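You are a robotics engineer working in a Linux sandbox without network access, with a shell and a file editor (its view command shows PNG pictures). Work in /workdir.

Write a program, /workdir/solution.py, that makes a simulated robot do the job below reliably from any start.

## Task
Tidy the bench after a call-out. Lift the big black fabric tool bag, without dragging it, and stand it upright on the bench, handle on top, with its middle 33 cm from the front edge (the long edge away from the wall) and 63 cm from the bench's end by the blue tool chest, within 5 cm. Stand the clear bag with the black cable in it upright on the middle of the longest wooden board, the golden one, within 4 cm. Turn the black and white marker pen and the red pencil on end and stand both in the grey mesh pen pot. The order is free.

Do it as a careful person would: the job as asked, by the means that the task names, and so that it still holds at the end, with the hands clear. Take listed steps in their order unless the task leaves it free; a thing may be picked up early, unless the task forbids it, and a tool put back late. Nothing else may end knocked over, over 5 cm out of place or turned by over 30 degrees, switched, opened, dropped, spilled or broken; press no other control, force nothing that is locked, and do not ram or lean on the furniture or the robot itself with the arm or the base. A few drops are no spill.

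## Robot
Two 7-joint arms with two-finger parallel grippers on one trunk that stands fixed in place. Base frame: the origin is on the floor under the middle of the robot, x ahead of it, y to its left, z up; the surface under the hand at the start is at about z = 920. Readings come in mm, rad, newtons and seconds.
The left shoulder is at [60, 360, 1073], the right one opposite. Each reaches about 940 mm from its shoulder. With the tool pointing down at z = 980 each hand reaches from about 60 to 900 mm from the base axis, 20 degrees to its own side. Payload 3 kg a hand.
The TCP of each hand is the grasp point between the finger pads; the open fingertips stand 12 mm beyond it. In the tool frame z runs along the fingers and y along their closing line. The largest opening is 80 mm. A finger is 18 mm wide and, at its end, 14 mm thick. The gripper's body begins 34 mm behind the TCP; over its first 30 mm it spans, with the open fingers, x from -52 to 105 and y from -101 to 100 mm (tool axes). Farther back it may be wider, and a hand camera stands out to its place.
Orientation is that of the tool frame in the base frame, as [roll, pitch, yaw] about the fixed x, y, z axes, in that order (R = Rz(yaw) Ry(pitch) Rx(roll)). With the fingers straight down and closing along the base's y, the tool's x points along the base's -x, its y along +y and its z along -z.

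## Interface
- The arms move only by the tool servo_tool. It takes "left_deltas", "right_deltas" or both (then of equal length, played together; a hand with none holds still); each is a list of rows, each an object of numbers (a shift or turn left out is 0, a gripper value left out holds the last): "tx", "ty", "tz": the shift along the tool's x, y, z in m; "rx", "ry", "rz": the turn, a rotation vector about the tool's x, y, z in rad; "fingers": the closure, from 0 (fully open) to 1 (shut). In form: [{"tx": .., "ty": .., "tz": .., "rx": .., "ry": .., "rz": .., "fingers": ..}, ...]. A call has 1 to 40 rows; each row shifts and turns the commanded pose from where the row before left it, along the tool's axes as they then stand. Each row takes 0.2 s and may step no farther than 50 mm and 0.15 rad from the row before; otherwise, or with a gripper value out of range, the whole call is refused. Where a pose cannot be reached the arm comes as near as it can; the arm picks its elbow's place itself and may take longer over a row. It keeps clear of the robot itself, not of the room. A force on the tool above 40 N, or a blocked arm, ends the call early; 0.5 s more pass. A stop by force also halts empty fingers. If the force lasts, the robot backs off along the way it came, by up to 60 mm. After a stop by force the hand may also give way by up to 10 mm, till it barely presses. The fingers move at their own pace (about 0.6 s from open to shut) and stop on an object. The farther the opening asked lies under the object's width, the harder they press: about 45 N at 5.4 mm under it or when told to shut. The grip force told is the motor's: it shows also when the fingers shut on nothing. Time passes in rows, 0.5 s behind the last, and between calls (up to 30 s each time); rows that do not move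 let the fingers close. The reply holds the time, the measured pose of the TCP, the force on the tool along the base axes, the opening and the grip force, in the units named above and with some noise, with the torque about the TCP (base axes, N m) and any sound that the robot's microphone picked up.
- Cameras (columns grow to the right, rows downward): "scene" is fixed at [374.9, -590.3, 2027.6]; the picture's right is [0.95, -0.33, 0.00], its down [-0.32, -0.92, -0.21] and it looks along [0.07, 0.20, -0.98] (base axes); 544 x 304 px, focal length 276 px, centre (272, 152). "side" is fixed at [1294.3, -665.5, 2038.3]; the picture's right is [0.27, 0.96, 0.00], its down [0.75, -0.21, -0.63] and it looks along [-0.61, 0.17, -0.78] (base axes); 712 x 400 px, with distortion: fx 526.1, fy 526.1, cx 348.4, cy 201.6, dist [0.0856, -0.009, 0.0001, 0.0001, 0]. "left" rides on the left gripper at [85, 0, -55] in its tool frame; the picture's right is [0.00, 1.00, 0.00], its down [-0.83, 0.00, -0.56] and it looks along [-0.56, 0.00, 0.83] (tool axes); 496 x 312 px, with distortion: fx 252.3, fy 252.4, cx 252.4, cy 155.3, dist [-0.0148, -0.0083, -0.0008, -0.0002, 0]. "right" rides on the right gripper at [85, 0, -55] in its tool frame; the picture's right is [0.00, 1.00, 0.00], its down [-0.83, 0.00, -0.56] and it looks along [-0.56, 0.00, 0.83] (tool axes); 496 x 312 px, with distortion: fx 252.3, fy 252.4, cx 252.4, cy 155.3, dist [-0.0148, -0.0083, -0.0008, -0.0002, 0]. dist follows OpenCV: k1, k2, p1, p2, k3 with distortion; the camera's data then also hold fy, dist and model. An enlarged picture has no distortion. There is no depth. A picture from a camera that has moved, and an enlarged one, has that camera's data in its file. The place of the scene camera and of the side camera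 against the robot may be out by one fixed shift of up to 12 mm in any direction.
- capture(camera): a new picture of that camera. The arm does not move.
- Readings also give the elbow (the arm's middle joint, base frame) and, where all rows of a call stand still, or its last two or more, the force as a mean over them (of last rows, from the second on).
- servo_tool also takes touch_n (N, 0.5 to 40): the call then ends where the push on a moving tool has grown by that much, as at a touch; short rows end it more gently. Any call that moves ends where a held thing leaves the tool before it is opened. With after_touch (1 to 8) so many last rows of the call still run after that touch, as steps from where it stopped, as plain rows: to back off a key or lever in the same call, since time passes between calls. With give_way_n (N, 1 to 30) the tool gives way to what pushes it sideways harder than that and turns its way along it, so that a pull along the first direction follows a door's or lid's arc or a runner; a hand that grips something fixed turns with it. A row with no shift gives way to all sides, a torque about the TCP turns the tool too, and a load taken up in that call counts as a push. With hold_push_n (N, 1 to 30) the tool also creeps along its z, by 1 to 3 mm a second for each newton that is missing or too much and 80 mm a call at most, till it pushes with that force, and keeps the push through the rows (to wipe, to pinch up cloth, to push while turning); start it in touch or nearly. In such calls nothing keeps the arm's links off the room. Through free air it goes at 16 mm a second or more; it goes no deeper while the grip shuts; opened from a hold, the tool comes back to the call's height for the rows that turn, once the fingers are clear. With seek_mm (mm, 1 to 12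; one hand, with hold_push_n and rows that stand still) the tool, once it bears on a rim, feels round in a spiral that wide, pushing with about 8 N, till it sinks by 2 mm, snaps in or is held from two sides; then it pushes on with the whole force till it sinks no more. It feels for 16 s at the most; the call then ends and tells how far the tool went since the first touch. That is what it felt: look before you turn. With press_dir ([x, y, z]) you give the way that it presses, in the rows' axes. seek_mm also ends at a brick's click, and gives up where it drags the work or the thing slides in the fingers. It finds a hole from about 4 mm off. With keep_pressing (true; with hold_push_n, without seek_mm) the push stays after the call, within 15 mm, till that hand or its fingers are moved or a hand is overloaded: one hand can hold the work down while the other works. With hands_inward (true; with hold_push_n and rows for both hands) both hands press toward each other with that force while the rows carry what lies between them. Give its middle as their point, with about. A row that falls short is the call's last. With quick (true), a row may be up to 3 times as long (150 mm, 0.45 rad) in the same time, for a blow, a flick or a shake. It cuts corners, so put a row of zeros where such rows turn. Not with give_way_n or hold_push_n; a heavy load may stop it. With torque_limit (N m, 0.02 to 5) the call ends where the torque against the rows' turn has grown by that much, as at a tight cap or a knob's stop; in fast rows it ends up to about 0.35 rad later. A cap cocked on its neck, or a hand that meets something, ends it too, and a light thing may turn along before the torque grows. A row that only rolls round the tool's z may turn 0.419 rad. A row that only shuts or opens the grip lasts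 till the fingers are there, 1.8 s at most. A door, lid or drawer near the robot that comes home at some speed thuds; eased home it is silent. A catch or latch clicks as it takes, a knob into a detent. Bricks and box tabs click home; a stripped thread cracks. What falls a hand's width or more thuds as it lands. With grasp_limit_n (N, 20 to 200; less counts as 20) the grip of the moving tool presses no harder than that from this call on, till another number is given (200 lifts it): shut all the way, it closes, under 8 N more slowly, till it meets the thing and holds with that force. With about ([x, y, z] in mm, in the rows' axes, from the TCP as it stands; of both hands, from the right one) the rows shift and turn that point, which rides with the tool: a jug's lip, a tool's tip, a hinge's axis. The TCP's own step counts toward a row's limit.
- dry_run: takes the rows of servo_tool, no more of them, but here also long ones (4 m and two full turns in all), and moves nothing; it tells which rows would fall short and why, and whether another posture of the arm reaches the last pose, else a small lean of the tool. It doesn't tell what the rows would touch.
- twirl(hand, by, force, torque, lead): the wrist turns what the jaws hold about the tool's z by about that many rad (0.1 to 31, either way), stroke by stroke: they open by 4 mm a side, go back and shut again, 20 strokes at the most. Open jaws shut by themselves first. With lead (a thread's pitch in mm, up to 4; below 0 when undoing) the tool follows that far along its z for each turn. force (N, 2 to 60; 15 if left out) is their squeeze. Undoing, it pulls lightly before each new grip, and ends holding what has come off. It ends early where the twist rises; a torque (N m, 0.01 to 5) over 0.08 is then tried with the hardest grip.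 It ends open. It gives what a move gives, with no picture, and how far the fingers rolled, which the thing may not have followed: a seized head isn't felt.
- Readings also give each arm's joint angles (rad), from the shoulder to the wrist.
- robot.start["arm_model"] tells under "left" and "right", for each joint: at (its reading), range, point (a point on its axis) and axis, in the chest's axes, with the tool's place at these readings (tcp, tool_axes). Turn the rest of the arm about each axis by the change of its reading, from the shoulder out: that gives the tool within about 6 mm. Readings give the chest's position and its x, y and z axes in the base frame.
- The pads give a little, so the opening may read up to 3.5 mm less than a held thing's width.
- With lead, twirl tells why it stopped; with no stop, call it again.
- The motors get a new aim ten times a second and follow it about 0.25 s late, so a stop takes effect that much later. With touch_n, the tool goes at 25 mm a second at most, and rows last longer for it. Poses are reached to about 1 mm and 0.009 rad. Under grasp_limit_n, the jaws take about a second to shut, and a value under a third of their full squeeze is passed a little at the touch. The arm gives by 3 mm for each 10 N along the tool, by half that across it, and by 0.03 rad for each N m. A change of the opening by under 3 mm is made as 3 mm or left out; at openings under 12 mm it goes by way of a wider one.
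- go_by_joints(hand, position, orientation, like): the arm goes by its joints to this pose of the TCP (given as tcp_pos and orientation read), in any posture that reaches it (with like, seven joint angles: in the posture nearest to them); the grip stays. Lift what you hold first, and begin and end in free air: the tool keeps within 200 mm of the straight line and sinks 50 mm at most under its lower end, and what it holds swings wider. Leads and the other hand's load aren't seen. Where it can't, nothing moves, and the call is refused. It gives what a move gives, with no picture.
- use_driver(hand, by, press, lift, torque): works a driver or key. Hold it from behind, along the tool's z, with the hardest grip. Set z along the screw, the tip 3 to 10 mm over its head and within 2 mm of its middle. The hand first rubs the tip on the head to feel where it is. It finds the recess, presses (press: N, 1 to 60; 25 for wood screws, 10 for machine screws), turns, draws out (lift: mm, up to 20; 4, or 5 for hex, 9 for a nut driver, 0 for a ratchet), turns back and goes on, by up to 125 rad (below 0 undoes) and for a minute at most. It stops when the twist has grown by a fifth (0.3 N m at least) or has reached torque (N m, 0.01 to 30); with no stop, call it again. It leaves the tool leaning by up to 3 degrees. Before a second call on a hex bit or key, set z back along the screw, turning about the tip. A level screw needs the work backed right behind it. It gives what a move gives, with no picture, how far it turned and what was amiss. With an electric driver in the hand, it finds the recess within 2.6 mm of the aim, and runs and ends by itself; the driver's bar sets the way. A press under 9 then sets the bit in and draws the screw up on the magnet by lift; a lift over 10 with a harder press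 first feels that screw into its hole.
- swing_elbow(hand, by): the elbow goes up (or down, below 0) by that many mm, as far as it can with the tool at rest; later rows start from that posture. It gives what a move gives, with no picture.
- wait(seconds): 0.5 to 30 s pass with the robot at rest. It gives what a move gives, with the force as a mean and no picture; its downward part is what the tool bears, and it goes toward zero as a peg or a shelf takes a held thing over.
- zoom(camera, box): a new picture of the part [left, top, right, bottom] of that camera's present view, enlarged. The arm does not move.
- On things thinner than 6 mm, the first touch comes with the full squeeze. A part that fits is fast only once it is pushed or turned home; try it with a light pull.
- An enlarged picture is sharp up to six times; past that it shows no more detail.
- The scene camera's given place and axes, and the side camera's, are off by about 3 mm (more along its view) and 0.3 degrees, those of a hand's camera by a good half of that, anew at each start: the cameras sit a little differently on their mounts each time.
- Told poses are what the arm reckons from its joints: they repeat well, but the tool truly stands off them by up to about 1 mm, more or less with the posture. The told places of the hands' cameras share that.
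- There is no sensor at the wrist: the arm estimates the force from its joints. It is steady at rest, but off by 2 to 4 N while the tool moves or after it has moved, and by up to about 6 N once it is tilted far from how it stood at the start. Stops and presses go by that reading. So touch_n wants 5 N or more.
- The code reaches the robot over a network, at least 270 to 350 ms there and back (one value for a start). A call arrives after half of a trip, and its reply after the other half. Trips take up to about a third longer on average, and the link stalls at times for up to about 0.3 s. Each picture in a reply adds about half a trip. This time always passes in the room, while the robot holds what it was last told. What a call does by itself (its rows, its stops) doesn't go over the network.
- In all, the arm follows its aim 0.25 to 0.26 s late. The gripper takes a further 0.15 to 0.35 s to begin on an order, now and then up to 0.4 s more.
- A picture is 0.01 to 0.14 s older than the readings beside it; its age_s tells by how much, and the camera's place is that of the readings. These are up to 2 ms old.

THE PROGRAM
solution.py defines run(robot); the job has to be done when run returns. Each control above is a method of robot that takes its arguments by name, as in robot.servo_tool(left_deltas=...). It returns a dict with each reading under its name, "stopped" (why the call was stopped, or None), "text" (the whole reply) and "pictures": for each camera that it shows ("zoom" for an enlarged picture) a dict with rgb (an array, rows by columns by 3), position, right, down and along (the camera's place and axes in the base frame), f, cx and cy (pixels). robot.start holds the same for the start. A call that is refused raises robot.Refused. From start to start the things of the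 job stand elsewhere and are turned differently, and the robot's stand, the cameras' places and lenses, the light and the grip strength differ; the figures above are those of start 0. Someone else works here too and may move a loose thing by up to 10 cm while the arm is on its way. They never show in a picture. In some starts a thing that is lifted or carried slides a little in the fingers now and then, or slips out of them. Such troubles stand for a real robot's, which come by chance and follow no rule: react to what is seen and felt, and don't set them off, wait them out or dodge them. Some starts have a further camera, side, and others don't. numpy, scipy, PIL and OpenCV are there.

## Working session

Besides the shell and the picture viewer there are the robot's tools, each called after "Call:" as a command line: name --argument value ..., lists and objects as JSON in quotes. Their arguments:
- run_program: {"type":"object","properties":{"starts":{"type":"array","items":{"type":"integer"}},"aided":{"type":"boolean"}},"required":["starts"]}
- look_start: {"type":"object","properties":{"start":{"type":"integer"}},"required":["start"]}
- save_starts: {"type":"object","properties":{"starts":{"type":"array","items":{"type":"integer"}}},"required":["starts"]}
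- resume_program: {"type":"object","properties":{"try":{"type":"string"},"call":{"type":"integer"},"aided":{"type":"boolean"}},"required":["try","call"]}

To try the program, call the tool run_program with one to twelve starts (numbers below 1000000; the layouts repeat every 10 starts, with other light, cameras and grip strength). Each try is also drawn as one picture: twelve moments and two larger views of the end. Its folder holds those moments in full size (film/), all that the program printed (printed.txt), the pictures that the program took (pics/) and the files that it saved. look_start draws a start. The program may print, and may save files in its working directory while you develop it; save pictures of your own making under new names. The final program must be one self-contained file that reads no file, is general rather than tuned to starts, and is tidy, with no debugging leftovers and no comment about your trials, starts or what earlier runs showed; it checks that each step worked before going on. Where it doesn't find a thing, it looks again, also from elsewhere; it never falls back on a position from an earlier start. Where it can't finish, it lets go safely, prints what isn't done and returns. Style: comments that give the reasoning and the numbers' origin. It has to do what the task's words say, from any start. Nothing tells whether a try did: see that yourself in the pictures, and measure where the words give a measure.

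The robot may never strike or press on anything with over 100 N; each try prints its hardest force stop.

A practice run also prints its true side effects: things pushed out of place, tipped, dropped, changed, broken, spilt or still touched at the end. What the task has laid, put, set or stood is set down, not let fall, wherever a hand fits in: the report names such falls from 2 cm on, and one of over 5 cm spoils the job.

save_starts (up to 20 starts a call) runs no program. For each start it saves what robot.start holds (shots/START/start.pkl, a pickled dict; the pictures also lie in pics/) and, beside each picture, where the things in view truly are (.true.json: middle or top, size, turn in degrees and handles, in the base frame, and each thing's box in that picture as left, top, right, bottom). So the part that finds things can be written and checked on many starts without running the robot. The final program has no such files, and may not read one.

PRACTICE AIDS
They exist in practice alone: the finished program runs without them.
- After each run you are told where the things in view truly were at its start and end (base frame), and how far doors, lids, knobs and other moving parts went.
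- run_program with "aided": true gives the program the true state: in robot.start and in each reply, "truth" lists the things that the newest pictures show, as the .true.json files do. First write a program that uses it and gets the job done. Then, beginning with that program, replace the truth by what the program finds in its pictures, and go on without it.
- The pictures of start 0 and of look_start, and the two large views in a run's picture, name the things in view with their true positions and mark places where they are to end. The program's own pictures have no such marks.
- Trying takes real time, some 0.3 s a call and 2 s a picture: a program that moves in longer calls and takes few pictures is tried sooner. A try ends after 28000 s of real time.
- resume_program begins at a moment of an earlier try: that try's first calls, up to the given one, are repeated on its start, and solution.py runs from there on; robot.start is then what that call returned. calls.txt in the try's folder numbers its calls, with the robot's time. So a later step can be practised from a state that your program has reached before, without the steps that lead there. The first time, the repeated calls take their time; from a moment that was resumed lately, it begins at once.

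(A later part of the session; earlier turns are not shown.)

```bash
cd /workdir && ls && wc -l src/*.py dev/*.py && cat src/00_head.py src/05_measures.py src/10_geometry.py
```

```text
build.py
dev
exp.py
geo.py
lg.py
lib0.py
lv.py
mont.py
offline.py
pics
runs
shots
solution.py
src
start0
summ.py
t1.py
t2.py
t3.py
t4.py
t5.py
t6.py
t7.py
t8.py
tile.py
v
    6 src/00_head.py
   24 src/05_measures.py
  108 src/10_geometry.py
   77 src/20_arm.py
  212 src/30_motion.py
  284 src/60_plans.py
   29 src/65_views.py
  146 src/70_job.py
   68 dev/eyes_truth.py
   47 dev/wrap.py
    8 dev/x0.py
   33 dev/x1.py
   30 dev/x2.py
   62 dev/x3.py
 1134 total
from dataclasses import dataclass
from itertools import product

import cv2
import numpy as np
from scipy.spatial.transform import Rotation
HANDS = ("left", "right")
BENCH_Z = 920.0
POLE = np.array([-152.0, 0.0, 0.0])       # the camera pole between the arms, 50 mm thick
CAMERA_IN_TOOL = np.array([85.0, 0.0, -55.0])
CAMERA_SLANT = np.arctan2(0.56, 0.83)     # a hand's camera looks this far off the tool's z, towards -x
FULL_OPENING = 80.0
PAD_REACH, PAD_HALF_WIDTH = 12.0, 9.0     # a pad's far corners, from the TCP

# The task's figures.
BAG_FROM_FRONT, BAG_FROM_END = 330.0, 630.0

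# The things' sizes, measured in pictures. A thing's frame lies under its middle, with x along it.
BAG_HALF = (135.0, 128.0)
BAG_BODY_HEIGHT, BAG_HEIGHT = 215.0, 245.0
HANDLE = np.array([0.0, 58.0, 238.0])     # the middle of the handle's bar, which runs along x
HANDLE_THICKNESS = 12.0
BAG_PIVOT = np.array([0.0, -100.0, 0.0])  # on the bottom edge that is farthest from the handle
BAG_HANG = np.radians(18)                 # the handle is off the middle, so the bag hangs this aslant
BAG_WEIGHT = 25.0
POUCH_HALF, POUCH_HEIGHT = (52.0, 42.0), 200.0
POUCH_PINCH_HEIGHT = 179.0                # it is a wedge, 65 mm thick here and 76 mm thick 18 mm lower
BOARD_HALF, BOARD_HEIGHT = (150.0, 70.0), 18.0
POT_RADIUS, POT_HEIGHT, POT_FLOOR = 40.0, 98.0, 5.0
PENS = {"marker": (135.0, 9.0), "pencil": (172.0, 4.0)}     # length, radius
UP = np.array([0.0, 0.0, 1.0])


def unit(v):
    v = np.asarray(v, float)
    return v / np.linalg.norm(v, axis=-1, keepdims=True)


def heading(yaw):
    """The level unit vector that points along yaw."""
    return np.stack([np.cos(yaw), np.sin(yaw), np.zeros_like(yaw, float)], -1)


def bearing(v):
    return float(np.arctan2(v[1], v[0]))


def wrap(angle, period=2 * np.pi):
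    return (angle + period / 2) % period - period / 2


def level(v):
    """The part of v that lies in the bench's plane."""
    return np.asarray(v, float) * [1.0, 1.0, 0.0]


def gap(a, b):
    """The distance of two points as seen from above."""
    return float(np.linalg.norm(level(a) - level(b)))


def pose(position, z, x):
    """The 4 x 4 frame at position with this z axis, and an x axis as near to x as can be."""
    z = unit(z)
    x = unit(x - z * np.dot(z, x))
    frame = np.eye(4)
    frame[:3] = np.column_stack([x, np.cross(z, x), z, position])
    return frame


def upright(position, yaw):
    return pose(position, UP, heading(yaw))


def shifted(frame, by):
    frame = frame.copy()
    frame[..., :3, 3] += by
    return frame


def turned(frame, axis, angle, about):
    """The frame, turned about the line that runs along axis through the point about."""
    move = np.eye(4)
    move[:3, :3] = Rotation.from_rotvec(unit(axis) * angle).as_matrix()
    move[:3, 3] = about - move[:3, :3] @ about
    return move @ frame


def carried(frame, points):
    """Points given in frames (..., 4, 4), in the base frame: (..., number of points, 3)."""
    return np.asarray(points, float) @ np.swapaxes(frame[..., :3, :3], -1, -2) + frame[..., None, :3, 3]


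def turn_between(a, b):
    """The rotation vector, in a's own axes, that takes frames a to frames b."""
    change = np.swapaxes(a[..., :3, :3], -1, -2) @ b[..., :3, :3]
    return Rotation.from_matrix(change.reshape(-1, 3, 3)).as_rotvec().reshape(change.shape[:-1])


def between(a, b, step, turn):
    """Evenly spaced frames from a (left out) to b, at most step mm and turn rad apart."""
    spin, shift = turn_between(a, b), b[..., :3, 3] - a[..., :3, 3]
    count = int(np.ceil(max(np.linalg.norm(shift, axis=-1).max() / step,
                            np.linalg.norm(spin, axis=-1).max() / turn, 1e-6)))
    frames = []
    for share in np.arange(1, count + 1) / count:
        frame = shifted(a, shift * share)
        part = Rotation.from_rotvec(spin.reshape(-1, 3) * share).as_matrix()
        frame[..., :3, :3] = a[..., :3, :3] @ part.reshape(a[..., :3, :3].shape)
        frames.append(frame)
    return frames


@dataclass
class Block:
    """Room that something takes up: a prism that stands on the bench, with rounded corners."""
    middle: np.ndarray
    yaw: float
    half: tuple
    top: float
    rounding: float = 0.0

    def distance(self, points):
        offset = points - self.middle
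        along = np.abs(offset @ heading(self.yaw)) - self.half[0]
        across = np.abs(offset @ heading(self.yaw + np.pi / 2)) - self.half[1]
        aside = (np.hypot(np.maximum(along, 0), np.maximum(across, 0))
                 + np.minimum(np.maximum(along, across), 0) - self.rounding)
        above = points[..., 2] - self.top
        return np.hypot(np.maximum(aside, 0), np.maximum(above, 0)) + np.minimum(np.maximum(aside, above), 0)


def clearance(centres, radii, blocks):
    """The least room between balls (..., number, 3) and the blocks."""
    room = np.full(centres.shape[:-2], np.inf)
    for block in blocks:
        room = np.minimum(room, (block.distance(centres) - radii).min(-1))
    return room
```

```bash
cd /workdir && cat src/20_arm.py src/30_motion.py
```

```text
def hand_balls(opening):
    """Balls (x, y, z, radius; tool frame) that cover the hand, as measured in its pictures."""
    balls = [(0, y, z, 22) for y in range(-81, 82, 27) for z in (-54, -78, -100)]   # palm
    balls += [(-36, 0, -62, 27), (93, 0, -66, 23), (55, 0, -85, 14)]               # box, camera, stalk
    balls += [(0, y, -128, 28) for y in (-65, 65)] + [(0, 0, z, 48) for z in (-140, -190, -245)]
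    balls += [(0, side * (opening / 2 + 15), -22, 13) for side in (-1, 1)]          # fingers
    balls += [(0, side * (opening / 2 + 7), 2, 11) for side in (-1, 1)]
    return np.array(balls, float)


class Arm:
    """One arm's kinematics from robot.start["arm_model"]; every method takes many postures at once."""

    LINK_RADII = np.array([70, 70, 68, 68, 68, 65, 62, 55, 55], float)
    LEAST_BEND = 0.62      # the arm is stretched straight at an elbow reading of 0.47 rad

    def __init__(self, model, chest):
        self.at = np.array(model["at"])
        self.low, self.high = np.array(model["range"]).T
        self.low[3] = self.LEAST_BEND - 0.05
        self.points = carried(chest, model["point"])
        self.axes = unit(model["axis"]) @ chest[:3, :3].T
        x, _, z = np.array(model["tool_axes"]) @ chest[:3, :3].T
        self.tool = pose(carried(chest, [model["tcp"]])[0], z, x)
        self.shoulder = self.points[0]
        self.skews = np.cross(np.eye(3), self.axes[:, None, :])
        # Seeds for the inverse: the start posture with the shoulder, upper arm and wrist turned about.
        random = np.random.default_rng(0)
        self.seeds = self.at + random.uniform(-1, 1, (8, 7)) * [1.0, 0.3, 1.3, 0.3, 1.3, 0.5, 0.0]
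        self.seeds[:, 6] = (self.low[6] + self.high[6]) / 2 + np.resize([-1.7, 1.7], 8)

    def forward(self, q):
        """The joints' points and axes, and the tool's frame."""
        spin, shift = np.tile(np.eye(3), (len(q), 1, 1)), np.zeros((len(q), 3))
        points, axes = np.empty((2, len(q), 7, 3))
        for joint, skew in enumerate(self.skews):
            points[:, joint] = spin @ self.points[joint] + shift
            axes[:, joint] = spin @ self.axes[joint]
            angle = (q[:, joint] - self.at[joint])[:, None, None]
            spin = spin @ (np.eye(3) + np.sin(angle) * skew + (1 - np.cos(angle)) * (skew @ skew))
            shift = points[:, joint] - spin @ self.points[joint]
        tool = np.tile(np.eye(4), (len(q), 1, 1))
        tool[:, :3] = spin @ self.tool[:3]
        tool[:, :3, 3] += shift
        return points, axes, tool

    def solve(self, q, goals, rounds, centring=0.0):
        """Damped least squares from q towards the goal frames: the postures, and which got there."""
        scale = 300.0       # mm of shift that weigh as much as one rad of turn
        for done in range(rounds + 1):
            points, axes, tool = self.forward(q)
            spin = (tool[:, :3, :3] @ turn_between(tool, goals)[..., None])[..., 0]
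            error = np.hstack([(goals - tool)[:, :3, 3] / scale, spin])
            if done == rounds:
                return q, np.linalg.norm(error, axis=1) < 0.006
            jacobian = np.concatenate([np.cross(axes, tool[:, None, :3, 3] - points) / scale, axes], 2)
            off_centre = (2 * q - self.low - self.high) / (self.high - self.low)
            drift = -centring * off_centre ** 3 * (done < rounds - 4)
            missing = error - np.einsum("nji,nj->ni", jacobian, drift)
            square = np.swapaxes(jacobian, 1, 2) @ jacobian + 1e-3 * np.eye(6)
            step = drift + (jacobian @ np.linalg.solve(square, missing[..., None]))[..., 0]
            step /= np.maximum(np.abs(step).max(1, keepdims=True) / 0.5, 1)
            q = np.clip(q + step, self.low, self.high)

    def slack(self, q):
        """How far the joint that is nearest to its stop can still turn."""
        return np.minimum(q - self.low, self.high - q).min(-1)

    def links(self, q):
        """The centres of balls (LINK_RADII) that cover the arm from shoulder to wrist, and the tool's frame."""
        points, axes, tool = self.forward(q)
        shoulder, upper, elbow, wrist = (points[:, joint] for joint in (1, 2, 3, 4))
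        forearm = wrist - elbow
        centres = [shoulder, (shoulder + upper) / 2, elbow + 40 * axes[:, 3], elbow - 40 * axes[:, 3],
                   elbow + forearm * 0.35, elbow + forearm * 0.7, wrist,
                   wrist + 65 * axes[:, 5], wrist - 65 * axes[:, 5]]
        return np.stack(centres, 1), tool
class Trouble(Exception):
    """A step did not go as planned; the message says what was seen or felt."""


@dataclass
class Plan:
    hand: str
    frames: np.ndarray      # the tool's key frames, in their order
    first: np.ndarray       # the postures at the first and the last of them
    last: np.ndarray
    merit: float            # 1 with ample room and joint travel, less for all that is tight or costly
    detail: object = None


def other_hand(hand):
    return HANDS[1 - HANDS.index(hand)]


class Body:
    """Plans and makes the arms' moves, and takes the pictures."""

    def __init__(self, robot):
        self.robot = robot
        self.readings = robot.start
        x, _, z = np.array(robot.start["chest axes"])
        chest = pose(robot.start["chest position"], z, x)
        self.arms = {hand: Arm(robot.start["arm_model"][hand], chest) for hand in HANDS}
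        self.load = {hand: np.empty((0, 4)) for hand in HANDS}     # balls round what a hand holds

    def frame(self, hand):
        frame = np.eye(4)
        frame[:3, :3] = Rotation.from_euler("xyz", self.readings[f"{hand}_orientation"]).as_matrix()
        frame[:3, 3] = self.readings[f"{hand}_tcp_pos"]
        return frame

    def posture(self, hand):
        return np.array(self.readings[f"{hand}_joint angles"], float)

    def opening(self, hand):
        return self.readings[f"{hand}_width"]

    def force(self, hand):
        return np.array(self.readings[f"{hand}_force"], float)

    # ---- planning

    def room(self, hand, q, blocks, balls):
        """The least room (mm) that the arm and these balls on its tool have at the postures q."""
        arm = self.arms[hand]
        links, tool = arm.links(q)
        on_tool = carried(tool, balls[:, :3])
        centres = np.concatenate([links[:, 2:], on_tool], 1)
        radii = np.concatenate([Arm.LINK_RADII[2:], balls[:, 3]])
        # The links keep a hand's width above the bench, for the low clutter that is not modelled.
        room = np.minimum(clearance(centres, radii, blocks),
                          (links[:, 2:, 2] - Arm.LINK_RADII[2:]).min(1) - BENCH_Z - 60)
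        columns = [Block(level(each.shoulder), 0.0, (0, 0), each.shoulder[2] + 40, 85) for each in self.arms.values()]
        room = np.minimum(room, clearance(centres, radii, columns + [Block(POLE, 0.0, (0, 0), 3000, 30)]))
        own = np.linalg.norm(on_tool[:, :, None] - links[:, None, :4], axis=-1)
        room = np.minimum(room, (own - balls[:, 3, None] - Arm.LINK_RADII[:4]).min((1, 2)))
        other = other_hand(hand)
        other_links, other_tool = self.arms[other].links(self.posture(other)[None])
        # Two big balls are enough for the idle hand.
        idle = np.vstack([other_links[0], carried(other_tool[0], [(0, 0, -60), (0, 0, -200)])])
        idle_radii = np.append(Arm.LINK_RADII, [125, 80])
        apart = np.linalg.norm(centres[:, :, None] - idle, axis=-1) - radii[:, None] - idle_radii
        return np.minimum(room, apart.min((1, 2)) - 20)

    def plans(self, hand, options, blocks, opening, good=0.75):
        """Plans, best first, for options of (cost, key frames, detail).

        Each option is tried from several postures and followed the way the servo would, with the least
        joint motion. Cheap options come first, and the search ends once a plan has the merit good.
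        """
        if not options:
            return []
        arm, balls = self.arms[hand], hand_balls(opening)
        options = sorted(options, key=lambda option: option[0])
        keys = np.array([option[1] for option in options], float)
        usable = np.linalg.norm(keys[..., :3, 3] - arm.shoulder, axis=-1).max(1) < 945
        usable &= clearance(carried(keys, balls[:, :3]), balls[:, 3], blocks).min(1) > 3
        usable = np.flatnonzero(usable)
        seeds = np.vstack([self.posture(hand), arm.seeds])
        found = []
        for begin in range(0, len(usable), 48):
            index = np.repeat(usable[begin:begin + 48], len(seeds))
            if found and found[0].merit > min(good, 0.9 - options[index[0]][0]):
                break
            q, alive = arm.solve(np.resize(seeds, (len(index), 7)), keys[index, 0], 30, centring=0.2)
            path = [keys[usable[begin:begin + 48], 0]]
            for key in np.swapaxes(keys[usable[begin:begin + 48], 1:], 0, 1):
                path += between(path[-1], key, 45, 0.25)
            first, ease, which = q.copy(), np.ones(len(q)), np.arange(len(q))
            for frames in path:
                which, q = which[alive], q[alive]
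                if not len(which):
                    break
                before = q
                q, alive = arm.solve(q, frames[which // len(seeds)], 3)
                room, slack = self.room(hand, q, blocks, balls), arm.slack(q)
                alive &= (room > 3) & (slack > 0.04) & (np.abs(q - before).max(1) < 0.6)
                ease[which] = np.minimum(ease[which], np.minimum(room / 25, slack / 0.3))
            for at, last in zip(which[alive[:len(which)]], q[alive[:len(which)]]):
                cost, frames, detail = options[index[at]]
                effort = 0.015 * np.linalg.norm(first[at] - self.posture(hand))
                found.append(Plan(hand, np.array(frames), first[at], last, ease[at] - cost - effort, detail))
            found.sort(key=lambda plan: -plan.merit)
        return found

    def route(self, hand, start, goal, blocks):
        """Postures from start to goal, joined by straight lines in joint space, or None."""
        arm = self.arms[hand]
        balls = np.vstack([hand_balls(FULL_OPENING), self.load[hand]])
        # Away from its ends a way keeps 45 mm of room; near them it needs only the room that they have.
        ends = self.room(hand, np.array([start, goal]), blocks, balls) - 2

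        def clear(stops):
            q = np.vstack([np.linspace(a, b, int(np.abs(b - a).max() / 0.05) + 2) for a, b in zip(stops, stops[1:])])
            needed = np.minimum(ends[0] + 40 * np.abs(q - start).max(1) ** 2,
                                ends[1] + 40 * np.abs(q - goal).max(1) ** 2)
            return np.all(self.room(hand, q, blocks, balls) >= np.minimum(needed, 45))

        if clear([start, goal]):
            return [goal]
        for rise in (80, 160, 260):
            raised = shifted(arm.forward(np.array([start, goal]))[2], rise * UP)
            high = arm.solve(np.array([start, goal]), raised, 12)[0]
            for stops in ([high[0], goal], [high[1], goal], [high[0], high[1], goal]):
                if clear([start] + stops):
                    return stops
        random = np.random.default_rng(0)
        vias = np.clip((start + goal) / 2 + random.normal(0, 0.6, (300, 7)), arm.low + 0.1, arm.high - 0.1)
        vias = vias[self.room(hand, vias, blocks, balls) > 80]
        for via in sorted(vias, key=lambda q: np.linalg.norm(q - start) + np.linalg.norm(q - goal))[:60]:
            if clear([start, via, goal]):
                return [via, goal]
        return None

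    # ---- moving

    def call(self, control, **arguments):
        """Runs a control that moves, keeps its readings and returns why it stopped early, if it did."""
        self.readings = getattr(self.robot, control)(**arguments)
        return self.readings["stopped"]

    def travel(self, hand, goal, blocks):
        """Goes to a posture through free air."""
        stops = self.route(hand, self.posture(hand), goal, blocks)
        if stops is None:
            raise Trouble(f"the {hand} arm has no clear way")
        for stop in stops:
            # Short legs keep the robot's own way close to the line that was checked.
            legs = int(np.abs(stop - self.posture(hand)).max() / 1.0) + 1
            for q in np.linspace(self.posture(hand), stop, legs + 1)[1:]:
                self.leg(hand, q)

    def leg(self, hand, q, halvings=2):
        """A move by the joints; where the robot refuses it, in halves, and at last by the servo."""
        frame = self.arms[hand].forward(q[None])[2][0]
        try:
            stopped = self.call("go_by_joints", hand=hand, position=frame[:3, 3].tolist(), like=q.tolist(),
                                orientation=Rotation.from_matrix(frame[:3, :3]).as_euler("xyz").tolist())
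        except self.robot.Refused:
            if not halvings:
                return self.glide(hand, [frame])
            self.leg(hand, (self.posture(hand) + q) / 2, halvings - 1)
            return self.leg(hand, q, halvings - 1)
        if stopped:
            raise Trouble(stopped)

    def begin(self, plans, blocks):
        """Goes to the start of the best of these plans that there is a way to, and returns that plan."""
        for plan in plans[:12]:
            if self.route(plan.hand, self.posture(plan.hand), plan.first, blocks) is not None:
                self.travel(plan.hand, plan.first, blocks)
                return plan
        raise Trouble("no clear way to begin on")

    def feel(self, hand, frames, step=25.0, turn=0.1, **options):
        """Moves along straight lines through the frames, in rows of step mm; returns why it stopped early."""
        path = [self.frame(hand)]
        for frame in frames:
            path += between(path[-1], frame, step, turn)
        rows = []
        for a, b in zip(path, path[1:]):
            shift = a[:3, :3].T @ (b - a)[:3, 3] / 1000
            rows.append(dict(zip(("tx", "ty", "tz", "rx", "ry", "rz"), [*shift.tolist(), *turn_between(a, b).tolist()])))
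        for begin in range(0, len(rows), 40):
            stopped = self.call("servo_tool", **{f"{hand}_deltas": rows[begin:begin + 40]}, **options)
            if stopped:
                return stopped
        return None

    def glide(self, hand, frames, step=25.0, turn=0.1, **options):
        """Like feel, for a move that has to get to its end."""
        stopped = self.feel(hand, frames, step, turn, **options)
        if stopped:
            raise Trouble(stopped)
        missed = np.linalg.norm((self.frame(hand) - frames[-1])[:3, 3])
        if missed > 12 or np.linalg.norm(turn_between(self.frame(hand), frames[-1])) > 0.1:
            raise Trouble(f"the {hand} arm fell short by {missed:.0f} mm")

    def grip(self, hand, opening, **options):
        """Drives the fingers to this opening, or on to what is between them; returns the opening then."""
        closure = float(np.clip(1 - opening / FULL_OPENING, 0, 1))
        self.call("servo_tool", **{f"{hand}_deltas": [{"fingers": closure}]}, **options)
        return self.opening(hand)

    def weigh(self, hand):
        """The weight that the hand bears (N), read at rest."""
        self.call("wait", seconds=0.6)
        return -self.force(hand)[2]
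```

```bash
cd /workdir && cat src/60_plans.py src/65_views.py
```

```text
@dataclass
class Place:
    """Where a thing is: the point under its middle, and the way that its x axis points."""
    foot: np.ndarray
    yaw: float = 0.0
    score: float = 1.0

    @property
    def frame(self):
        return upright(self.foot, self.yaw)


@dataclass
class Bench:
    corner: np.ndarray      # where the front edge meets the end by the tool chest
    inward: np.ndarray      # from the front edge towards the wall
    along: np.ndarray       # from that end along the bench

    def point(self, from_front, from_end):
        return self.corner + from_front * self.inward + from_end * self.along

    def depth(self, points):
        return (points - self.corner) @ self.inward


class Layout:
    """What is known of the bench and the things on it."""

    def __init__(self):
        self.bench = None
        self.places = {}        # bag, pouch, board, pot, and the pens that lie on the bench
        self.potted = {}        # the pens that stand in the pot: (foot, top)

    def blocks(self, without=(), floor=-20.0):
        """The room that is taken. The bench counts as floor mm high: more to keep over unknown clutter."""
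        blocks = [Block(np.zeros(3), 0.0, (5000, 5000), BENCH_Z + floor)]
        if self.bench:
            # Bottles and tins stand along the wall, the tallest 280 mm high.
            blocks.append(Block(self.bench.point(1750, 0), bearing(self.bench.inward), (1000, 3000), BENCH_Z + 290))
        for name, place in self.places.items():
            if name not in without:
                blocks += self.blocks_of(name, place)
        return blocks

    def blocks_of(self, name, place):
        foot, yaw, z = place.foot, place.yaw, place.foot[2]
        if name == "bag":
            # It narrows towards the top.
            return [Block(foot, yaw, BAG_HALF, z + 130), Block(foot, yaw, (125, 105), z + BAG_BODY_HEIGHT),
                    Block(foot, yaw, (90, 65), z + BAG_HEIGHT)]
        if name == "pouch":
            return [Block(foot, yaw, POUCH_HALF, z + POUCH_HEIGHT)]
        if name == "board":
            return [Block(foot, yaw, BOARD_HALF, z + BOARD_HEIGHT)]
        if name == "pot":
            blocks = [Block(foot, 0.0, (0, 0), z + POT_HEIGHT, POT_RADIUS)]
            for low, top in self.potted.values():
                blocks += [Block(point, 0.0, (0, 0), point[2] + 3, 10) for point in np.linspace(low, top, 8)[5:]]
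            return blocks
        length, radius = PENS[name]
        return [Block(foot, yaw, (length / 2, radius), z + 2 * radius)]


def box_points(half, heights):
    """Points at most 30 mm apart all over a footprint, at each of these heights."""
    xs, ys = (np.linspace(-size, size, int(size / 15) + 2) for size in half)
    return np.array(list(product(xs, ys, heights)))


def swept_room(frames, points, blocks):
    """The least room that points of a carried thing have while its frame goes through these frames."""
    path = [frames[0]]
    for frame in frames[1:]:
        path += between(path[-1], frame, 20, 0.15)
    return float(clearance(carried(np.array(path), points), 0.0, blocks).min())


def best_of_hands(body, options, blocks, opening):
    return sorted((plan for hand in HANDS for plan in body.plans(hand, options(hand), blocks, opening)),
                  key=lambda plan: -plan.merit)


BAG_CLEARANCE = 32.0        # the lowest edge is carried this high: over the boards, and no higher
BAG_OPENING = 42.0          # room for the handle, with the inner finger clear of the zip


def bag_path(place, goal, grasp, detour):
    """The tool's key frames for taking the bag from its place to the goal, given the grasp in the bag's frame.

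    Lifted straight up, the bag would swing under its handle and scrape its far edge over the bench.
    So it is first tipped on that edge till it hangs true, and is set down the same way.
    """
    tipping = [turned(np.eye(4), [1, 0, 0], BAG_HANG * share, BAG_PIVOT) for share in (0, 0.5, 1)]
    hanging = shifted(tipping[-1], BAG_CLEARANCE * UP)
    midway = upright((place.foot + goal.foot) / 2 + detour, (place.yaw + goal.yaw) / 2)
    bag = ([place.frame @ tip for tip in tipping] + [frame @ hanging for frame in (place.frame, midway, goal.frame)]
           + [goal.frame @ tip for tip in tipping[::-1]])
    tool = [frame @ grasp for frame in bag]
    hover = shifted(tool[0], -110 * tool[0][:3, 2])
    away = shifted(tool[-1], -70 * tool[-1][:3, 2])
    return [hover] + tool + [away], bag


def bag_plans(body, layout):
    place, bench = layout.places["bag"], layout.bench
    others = layout.blocks(without=["bag"], floor=-100)
    tall = [block for block in others if block.top > BENCH_Z + BAG_CLEARANCE]
    flat = [block for name in ("board", *PENS) if name in layout.places
            for block in layout.blocks_of(name, layout.places[name])]
    outline = np.vstack([box_points(BAG_HALF, [0]), box_points((125, 105), [130])])
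    begins_with = min(swept_room([place.frame], outline, tall), 25)
    square = place.yaw + wrap(bearing(bench.inward) - place.yaw, np.pi / 2)
    carries = []
    # The bag is set square to the bench, for the pale board lies 30 mm behind it there.
    # It may stand a little forward of the goal, and be turned by quarters, where that is needed.
    for quarters, forward, swerve in product((0, 1, -1, 2, -2), (16,), (0, 70)):
        goal = Place(bench.point(BAG_FROM_FRONT - forward, BAG_FROM_END + 18), square + quarters * np.pi / 2)
        detour = -swerve * bench.inward
        room = swept_room(bag_path(place, goal, np.eye(4), detour)[1], outline, tall)
        footing = float(clearance(carried(goal.frame, box_points(BAG_HALF, [0])), 15.0, flat))
        if room > min(begins_with - 3, 8) and footing > -10:
            cost = 0.15 * abs(quarters) + forward / 150 + swerve / 700 + max(begins_with - room, 0) / 40
            carries.append((cost, goal, detour))
    options = []
    # The bar is six-sided and leans outward; a hand that leans with it bears on two flats.
    for roll, pitch, side in product((18, 6, -6), (0, 15, -15, 30, -30), (1, -1)):
        grasp = pose(HANDLE + 2.5 * UP, -UP, np.array([side, 0.0, 0.0]))
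        grasp = turned(turned(grasp, [0, 1, 0], np.radians(pitch), HANDLE), [1, 0, 0], -np.radians(roll), HANDLE)
        for cost, goal, detour in carries:
            options.append((cost + (18 - roll) / 120 + abs(pitch) / 200,
                            bag_path(place, goal, grasp, detour)[0], (goal, grasp, detour)))
    blocks = layout.blocks(without=["bag"], floor=150)
    return best_of_hands(body, lambda hand: options, blocks, BAG_OPENING)


POUCH_CLEARANCE = 30.0      # above the bench, and so 12 mm above the board


def pouch_path(place, goal, grasp, detour):
    """The tool's key frames for taking the pouch from its place to the goal, given the grasp in its frame."""
    height = BENCH_Z + POUCH_CLEARANCE + detour[2]
    midway = upright((place.foot + goal.foot) / 2 + detour, (place.yaw + goal.yaw) / 2)
    pouch = [place.frame] + [shifted(frame, (height - frame[2, 3]) * UP)
                             for frame in (place.frame, midway, goal.frame)] + [goal.frame]
    tool = [frame @ grasp for frame in pouch]
    # The last look is taken from above, along the pouch's width.
    out = heading(place.yaw) * np.sign(grasp[0, 0])
    hover = pose(place.foot + (POUCH_HEIGHT + 85) * UP + 45 * out, -UP - 0.2 * out, out)
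    near = shifted(tool[0], -35 / abs(grasp[2, 2]) * tool[0][:3, 2])
    away = shifted(tool[-1], -90 * tool[-1][:3, 2])
    return [hover, near] + tool + [away], pouch


def pouch_grasp(lean, side):
    """A grasp across the pouch's thickness; with lean > 0 the hand leans over to its camera's side.

    On a wedge only the pads' lowest points bear, and the pouch can swing about them: so they
    are put right above its middle.
    """
    pinch = POUCH_PINCH_HEIGHT * UP
    grasp = pose(pinch + PAD_REACH * UP - [side * np.sign(lean) * PAD_HALF_WIDTH, 0, 0], -UP, np.array([side, 0.0, 0.0]))
    return turned(grasp, [0, side, 0], lean, pinch)


def pouch_plans(body, layout):
    place, board = layout.places["pouch"], layout.places["board"]
    tall = [block for block in layout.blocks(without=["pouch", "board"]) if block.top > BENCH_Z + POUCH_CLEARANCE]
    outline = box_points(POUCH_HALF, [0, 120])
    begins_with = min(swept_room([place.frame], outline, tall), 30)
    aside = np.cross(UP, unit(level(board.foot - place.foot) + 1e-6))
    detours = [(0.0, np.zeros(3)), (0.08, 70 * aside), (0.08, -70 * aside), (0.15, 140 * aside), (0.15, -140 * aside),
               (0.35, (POT_HEIGHT - 5) * UP)]

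    def options(hand):
        found = []
        homeward = unit(level(body.arms[hand].shoulder - board.foot))
        for short, turn in product((0, 15), np.radians(np.arange(-160, 161, 20))):
            goal = Place(board.foot + BOARD_HEIGHT * UP + short * homeward, place.yaw + turn)
            for way_cost, detour in detours:
                midway = (place.foot + goal.foot) / 2 + detour
                room = swept_room(pouch_path(place, goal, pouch_grasp(0.0, 1), detour)[1], outline, tall)
                if room > min(begins_with - 3, 20) and layout.bench.depth(midway) > 70:
                    break
            else:
                continue
            for lean, side in product((0, 15, 25, 35, 42, -15, -25), (1, -1)):
                grasp = pouch_grasp(np.radians(lean), side)
                cost = way_cost + short / 100 + abs(turn) / 30 + (lean / 70) ** 2 + 0.05 * (lean < 0)
                found.append((cost, pouch_path(place, goal, grasp, detour)[0], (goal, grasp, detour)))
        return found

    return best_of_hands(body, options, layout.blocks(without=["pouch"], floor=120), FULL_OPENING)


PEN_OPENING = {"marker": 44.0, "pencil": 34.0}
PEN_OVERHANG = {"marker": 21.0, "pencil": 28.0}     # beyond the pads; the fingers then stay above the pot's rim
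PEN_LEAN = np.radians(10)                           # a pen is stood leaning away from the hand


def pen_grasp(name, slant, roll):
    """A grasp near the pen's -x end, in the frame of the lying pen, with the pads' corners 1 mm off the bench.

    The hand leans over that end by slant, so that it comes to the pot from above once the pen is on end.
    """
    length, radius = PENS[name]
    axis = np.array([PEN_OVERHANG[name] - length / 2, 0.0, radius])
    grasp = pose(axis, np.array([np.sin(slant), 0, -np.cos(slant)]), np.array([1.0, 0, 0]))
    # A rolled hand has one finger lower than the other.
    dip = (PEN_OPENING[name] / 2 + 14) * abs(np.sin(roll))
    rise = PAD_REACH * np.cos(slant) + PAD_HALF_WIDTH * np.sin(slant) + (1.0 + dip - radius) / np.cos(roll)
    return turned(shifted(grasp, rise * UP), [1, 0, 0], roll, axis)


def pen_pick_path(place, grasp):
    tool = place.frame @ grasp
    return [shifted(tool, 150 * UP), tool, shifted(tool, 150 * UP)]


def pen_stand_path(name, pot, grasp, yaw, spot):
    """The tool's key frames for standing the held pen in the pot with its foot at spot, leaning towards yaw."""
    length, radius = PENS[name]
    ahead = heading(yaw)
    down = -UP * np.cos(PEN_LEAN) - ahead * np.sin(PEN_LEAN)
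    foot = pot.foot + POT_FLOOR * UP + spot
    # The pen is spun about its axis so that the fingers close level, whatever the roll of the grasp was.
    sideways = np.cross(-ahead, down)
    spin = np.arctan2(grasp[2, 1], grasp[1, 1]) if grasp[1, 1] > 0 else np.arctan2(-grasp[2, 1], -grasp[1, 1])
    pen = turned(pose(foot, np.cross(down, unit(sideways)), down), down, -spin, foot)
    tool = pen @ shifted(grasp, [-length / 2, 0, -radius])
    above = shifted(tool, (POT_HEIGHT + 45) * UP)
    look = pose(pot.foot + (POT_HEIGHT + length + 75) * UP - 45 * ahead, -UP, -ahead)
    away = shifted(tool, -60 * tool[:3, 2])
    return [look, above, tool, away, shifted(away, 110 * UP)]


def pen_spot(name, layout, yaw):
    """Where in the pot the pen's foot goes, and the room that the pen has on its way down there."""
    ahead, radius = heading(yaw), PENS[name][1]
    lean = (POT_HEIGHT - POT_FLOOR) * np.tan(PEN_LEAN)
    spots = np.array([(x, y, 0.0) for x, y in product(np.arange(-24, 25, 3.0), repeat=2)])
    # It comes straight down, so it takes up a strip from its foot to where it will pass the rim.
    strips = spots[:, None] + np.linspace(0, lean, 4)[:, None] * ahead
    room = (POT_RADIUS - 3 - radius - np.linalg.norm(strips, axis=-1)).min(1)
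    for other, (low, top) in layout.potted.items():
        shadow = level(np.linspace(low, top, 20) - layout.places["pot"].foot)
        apart = np.linalg.norm(strips[:, :, None] - shadow, axis=-1).min((1, 2))
        room = np.minimum(room, apart - radius - PENS[other][1] + 4)
    return spots[np.argmax(room)], room.max()


def pen_stand_plans(body, layout, name, hand, grasp):
    options = []
    for yaw in np.radians(np.arange(0, 360, 15)):
        spot, room = pen_spot(name, layout, yaw)
        options.append((max(14 - room, 0) / 30, pen_stand_path(name, layout.places["pot"], grasp, yaw, spot), (yaw, spot)))
    # The pot's own block is lowered a little: the fingers are meant to come within 5 mm of its rim.
    pot = layout.blocks_of("pot", layout.places["pot"])
    for block in pot:
        block.top -= 18
    return body.plans(hand, options, layout.blocks(without=[name, "pot"], floor=50) + pot, PEN_OPENING[name])


def pen_plans(body, layout, name):
    """Plans for picking up a pen, each with a grasp that also lets that hand stand it in the pot."""
    lying = layout.places[name]
    options = []
    for end, slant, roll in product((0, 1), (35, 22), (0, 10, -10) if name == "marker" else (0,)):
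        place = Place(lying.foot, lying.yaw + end * np.pi)
        grasp = pen_grasp(name, np.radians(slant), np.radians(roll))
        options.append(((35 - slant) / 70 + abs(roll) / 35, pen_pick_path(place, grasp), (end, grasp)))
    plans = []
    for hand in HANDS:
        stands = {}
        for plan in body.plans(hand, options, layout.blocks(without=[name], floor=-22), PEN_OPENING[name]):
            grasp = plan.detail[1]
            if grasp.tobytes() not in stands:
                if len(stands) >= 2 and any(stands.values()):
                    continue
                stands[grasp.tobytes()] = pen_stand_plans(body, layout, name, hand, grasp)
            merits = [stand.merit - 0.03 * np.linalg.norm(stand.first - plan.last) for stand in stands[grasp.tobytes()]]
            if merits:
                plan.merit -= max(0.9 - max(merits), 0)
                plans.append(plan)
    return sorted(plans, key=lambda plan: -plan.merit)
def camera_pose(target, side, tilt, distance, spin=0.0):
    """The tool's frame when its camera looks at the target from the bearing side, tilt off the vertical.

    With no spin the fingers point as steeply down as they can; spin turns the picture about its middle.
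    """
    along = -np.cos(tilt) * UP - np.sin(tilt) * heading(side)
    down = np.sin(tilt) * UP - np.cos(tilt) * heading(side)
    frame = pose(np.zeros(3), np.cos(CAMERA_SLANT) * along - np.sin(CAMERA_SLANT) * down, -along)
    frame = turned(frame, along, spin, np.zeros(3))
    return shifted(frame, target - distance * along - frame[:3, :3] @ CAMERA_IN_TOOL)


def view_plans(body, layout, hands, target, sides, tilt, distance):
    """Plans for looking at the target from one of the sides, given as (cost, bearing)."""
    options = [(cost + abs(spin) / 15 + steeper / 2, [camera_pose(target, side, tilt - steeper, distance, spin)], side)
               for (cost, side), spin, steeper in product(sides, np.radians([0, 60, -60, 120, -120, 180]), (0, 0.25))]
    blocks = layout.blocks(floor=150)
    for block in blocks:
        block.top += 20
    return sorted((plan for hand in hands for plan in body.plans(hand, options, blocks, FULL_OPENING)),
                  key=lambda plan: -plan.merit)


def fan_plans(body, hand, outward):
    """Plans for an overview from 530 mm above the bench, turned outward from straight ahead by this angle."""
    yaw = outward if hand == "left" else -outward
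    target = level(body.arms[hand].shoulder) + 560 * heading(yaw) + BENCH_Z * UP
    options = [(0.0, [camera_pose(target, yaw + np.pi, np.radians(24), 580)], None)]
    return body.plans(hand, options, [], FULL_OPENING)
```

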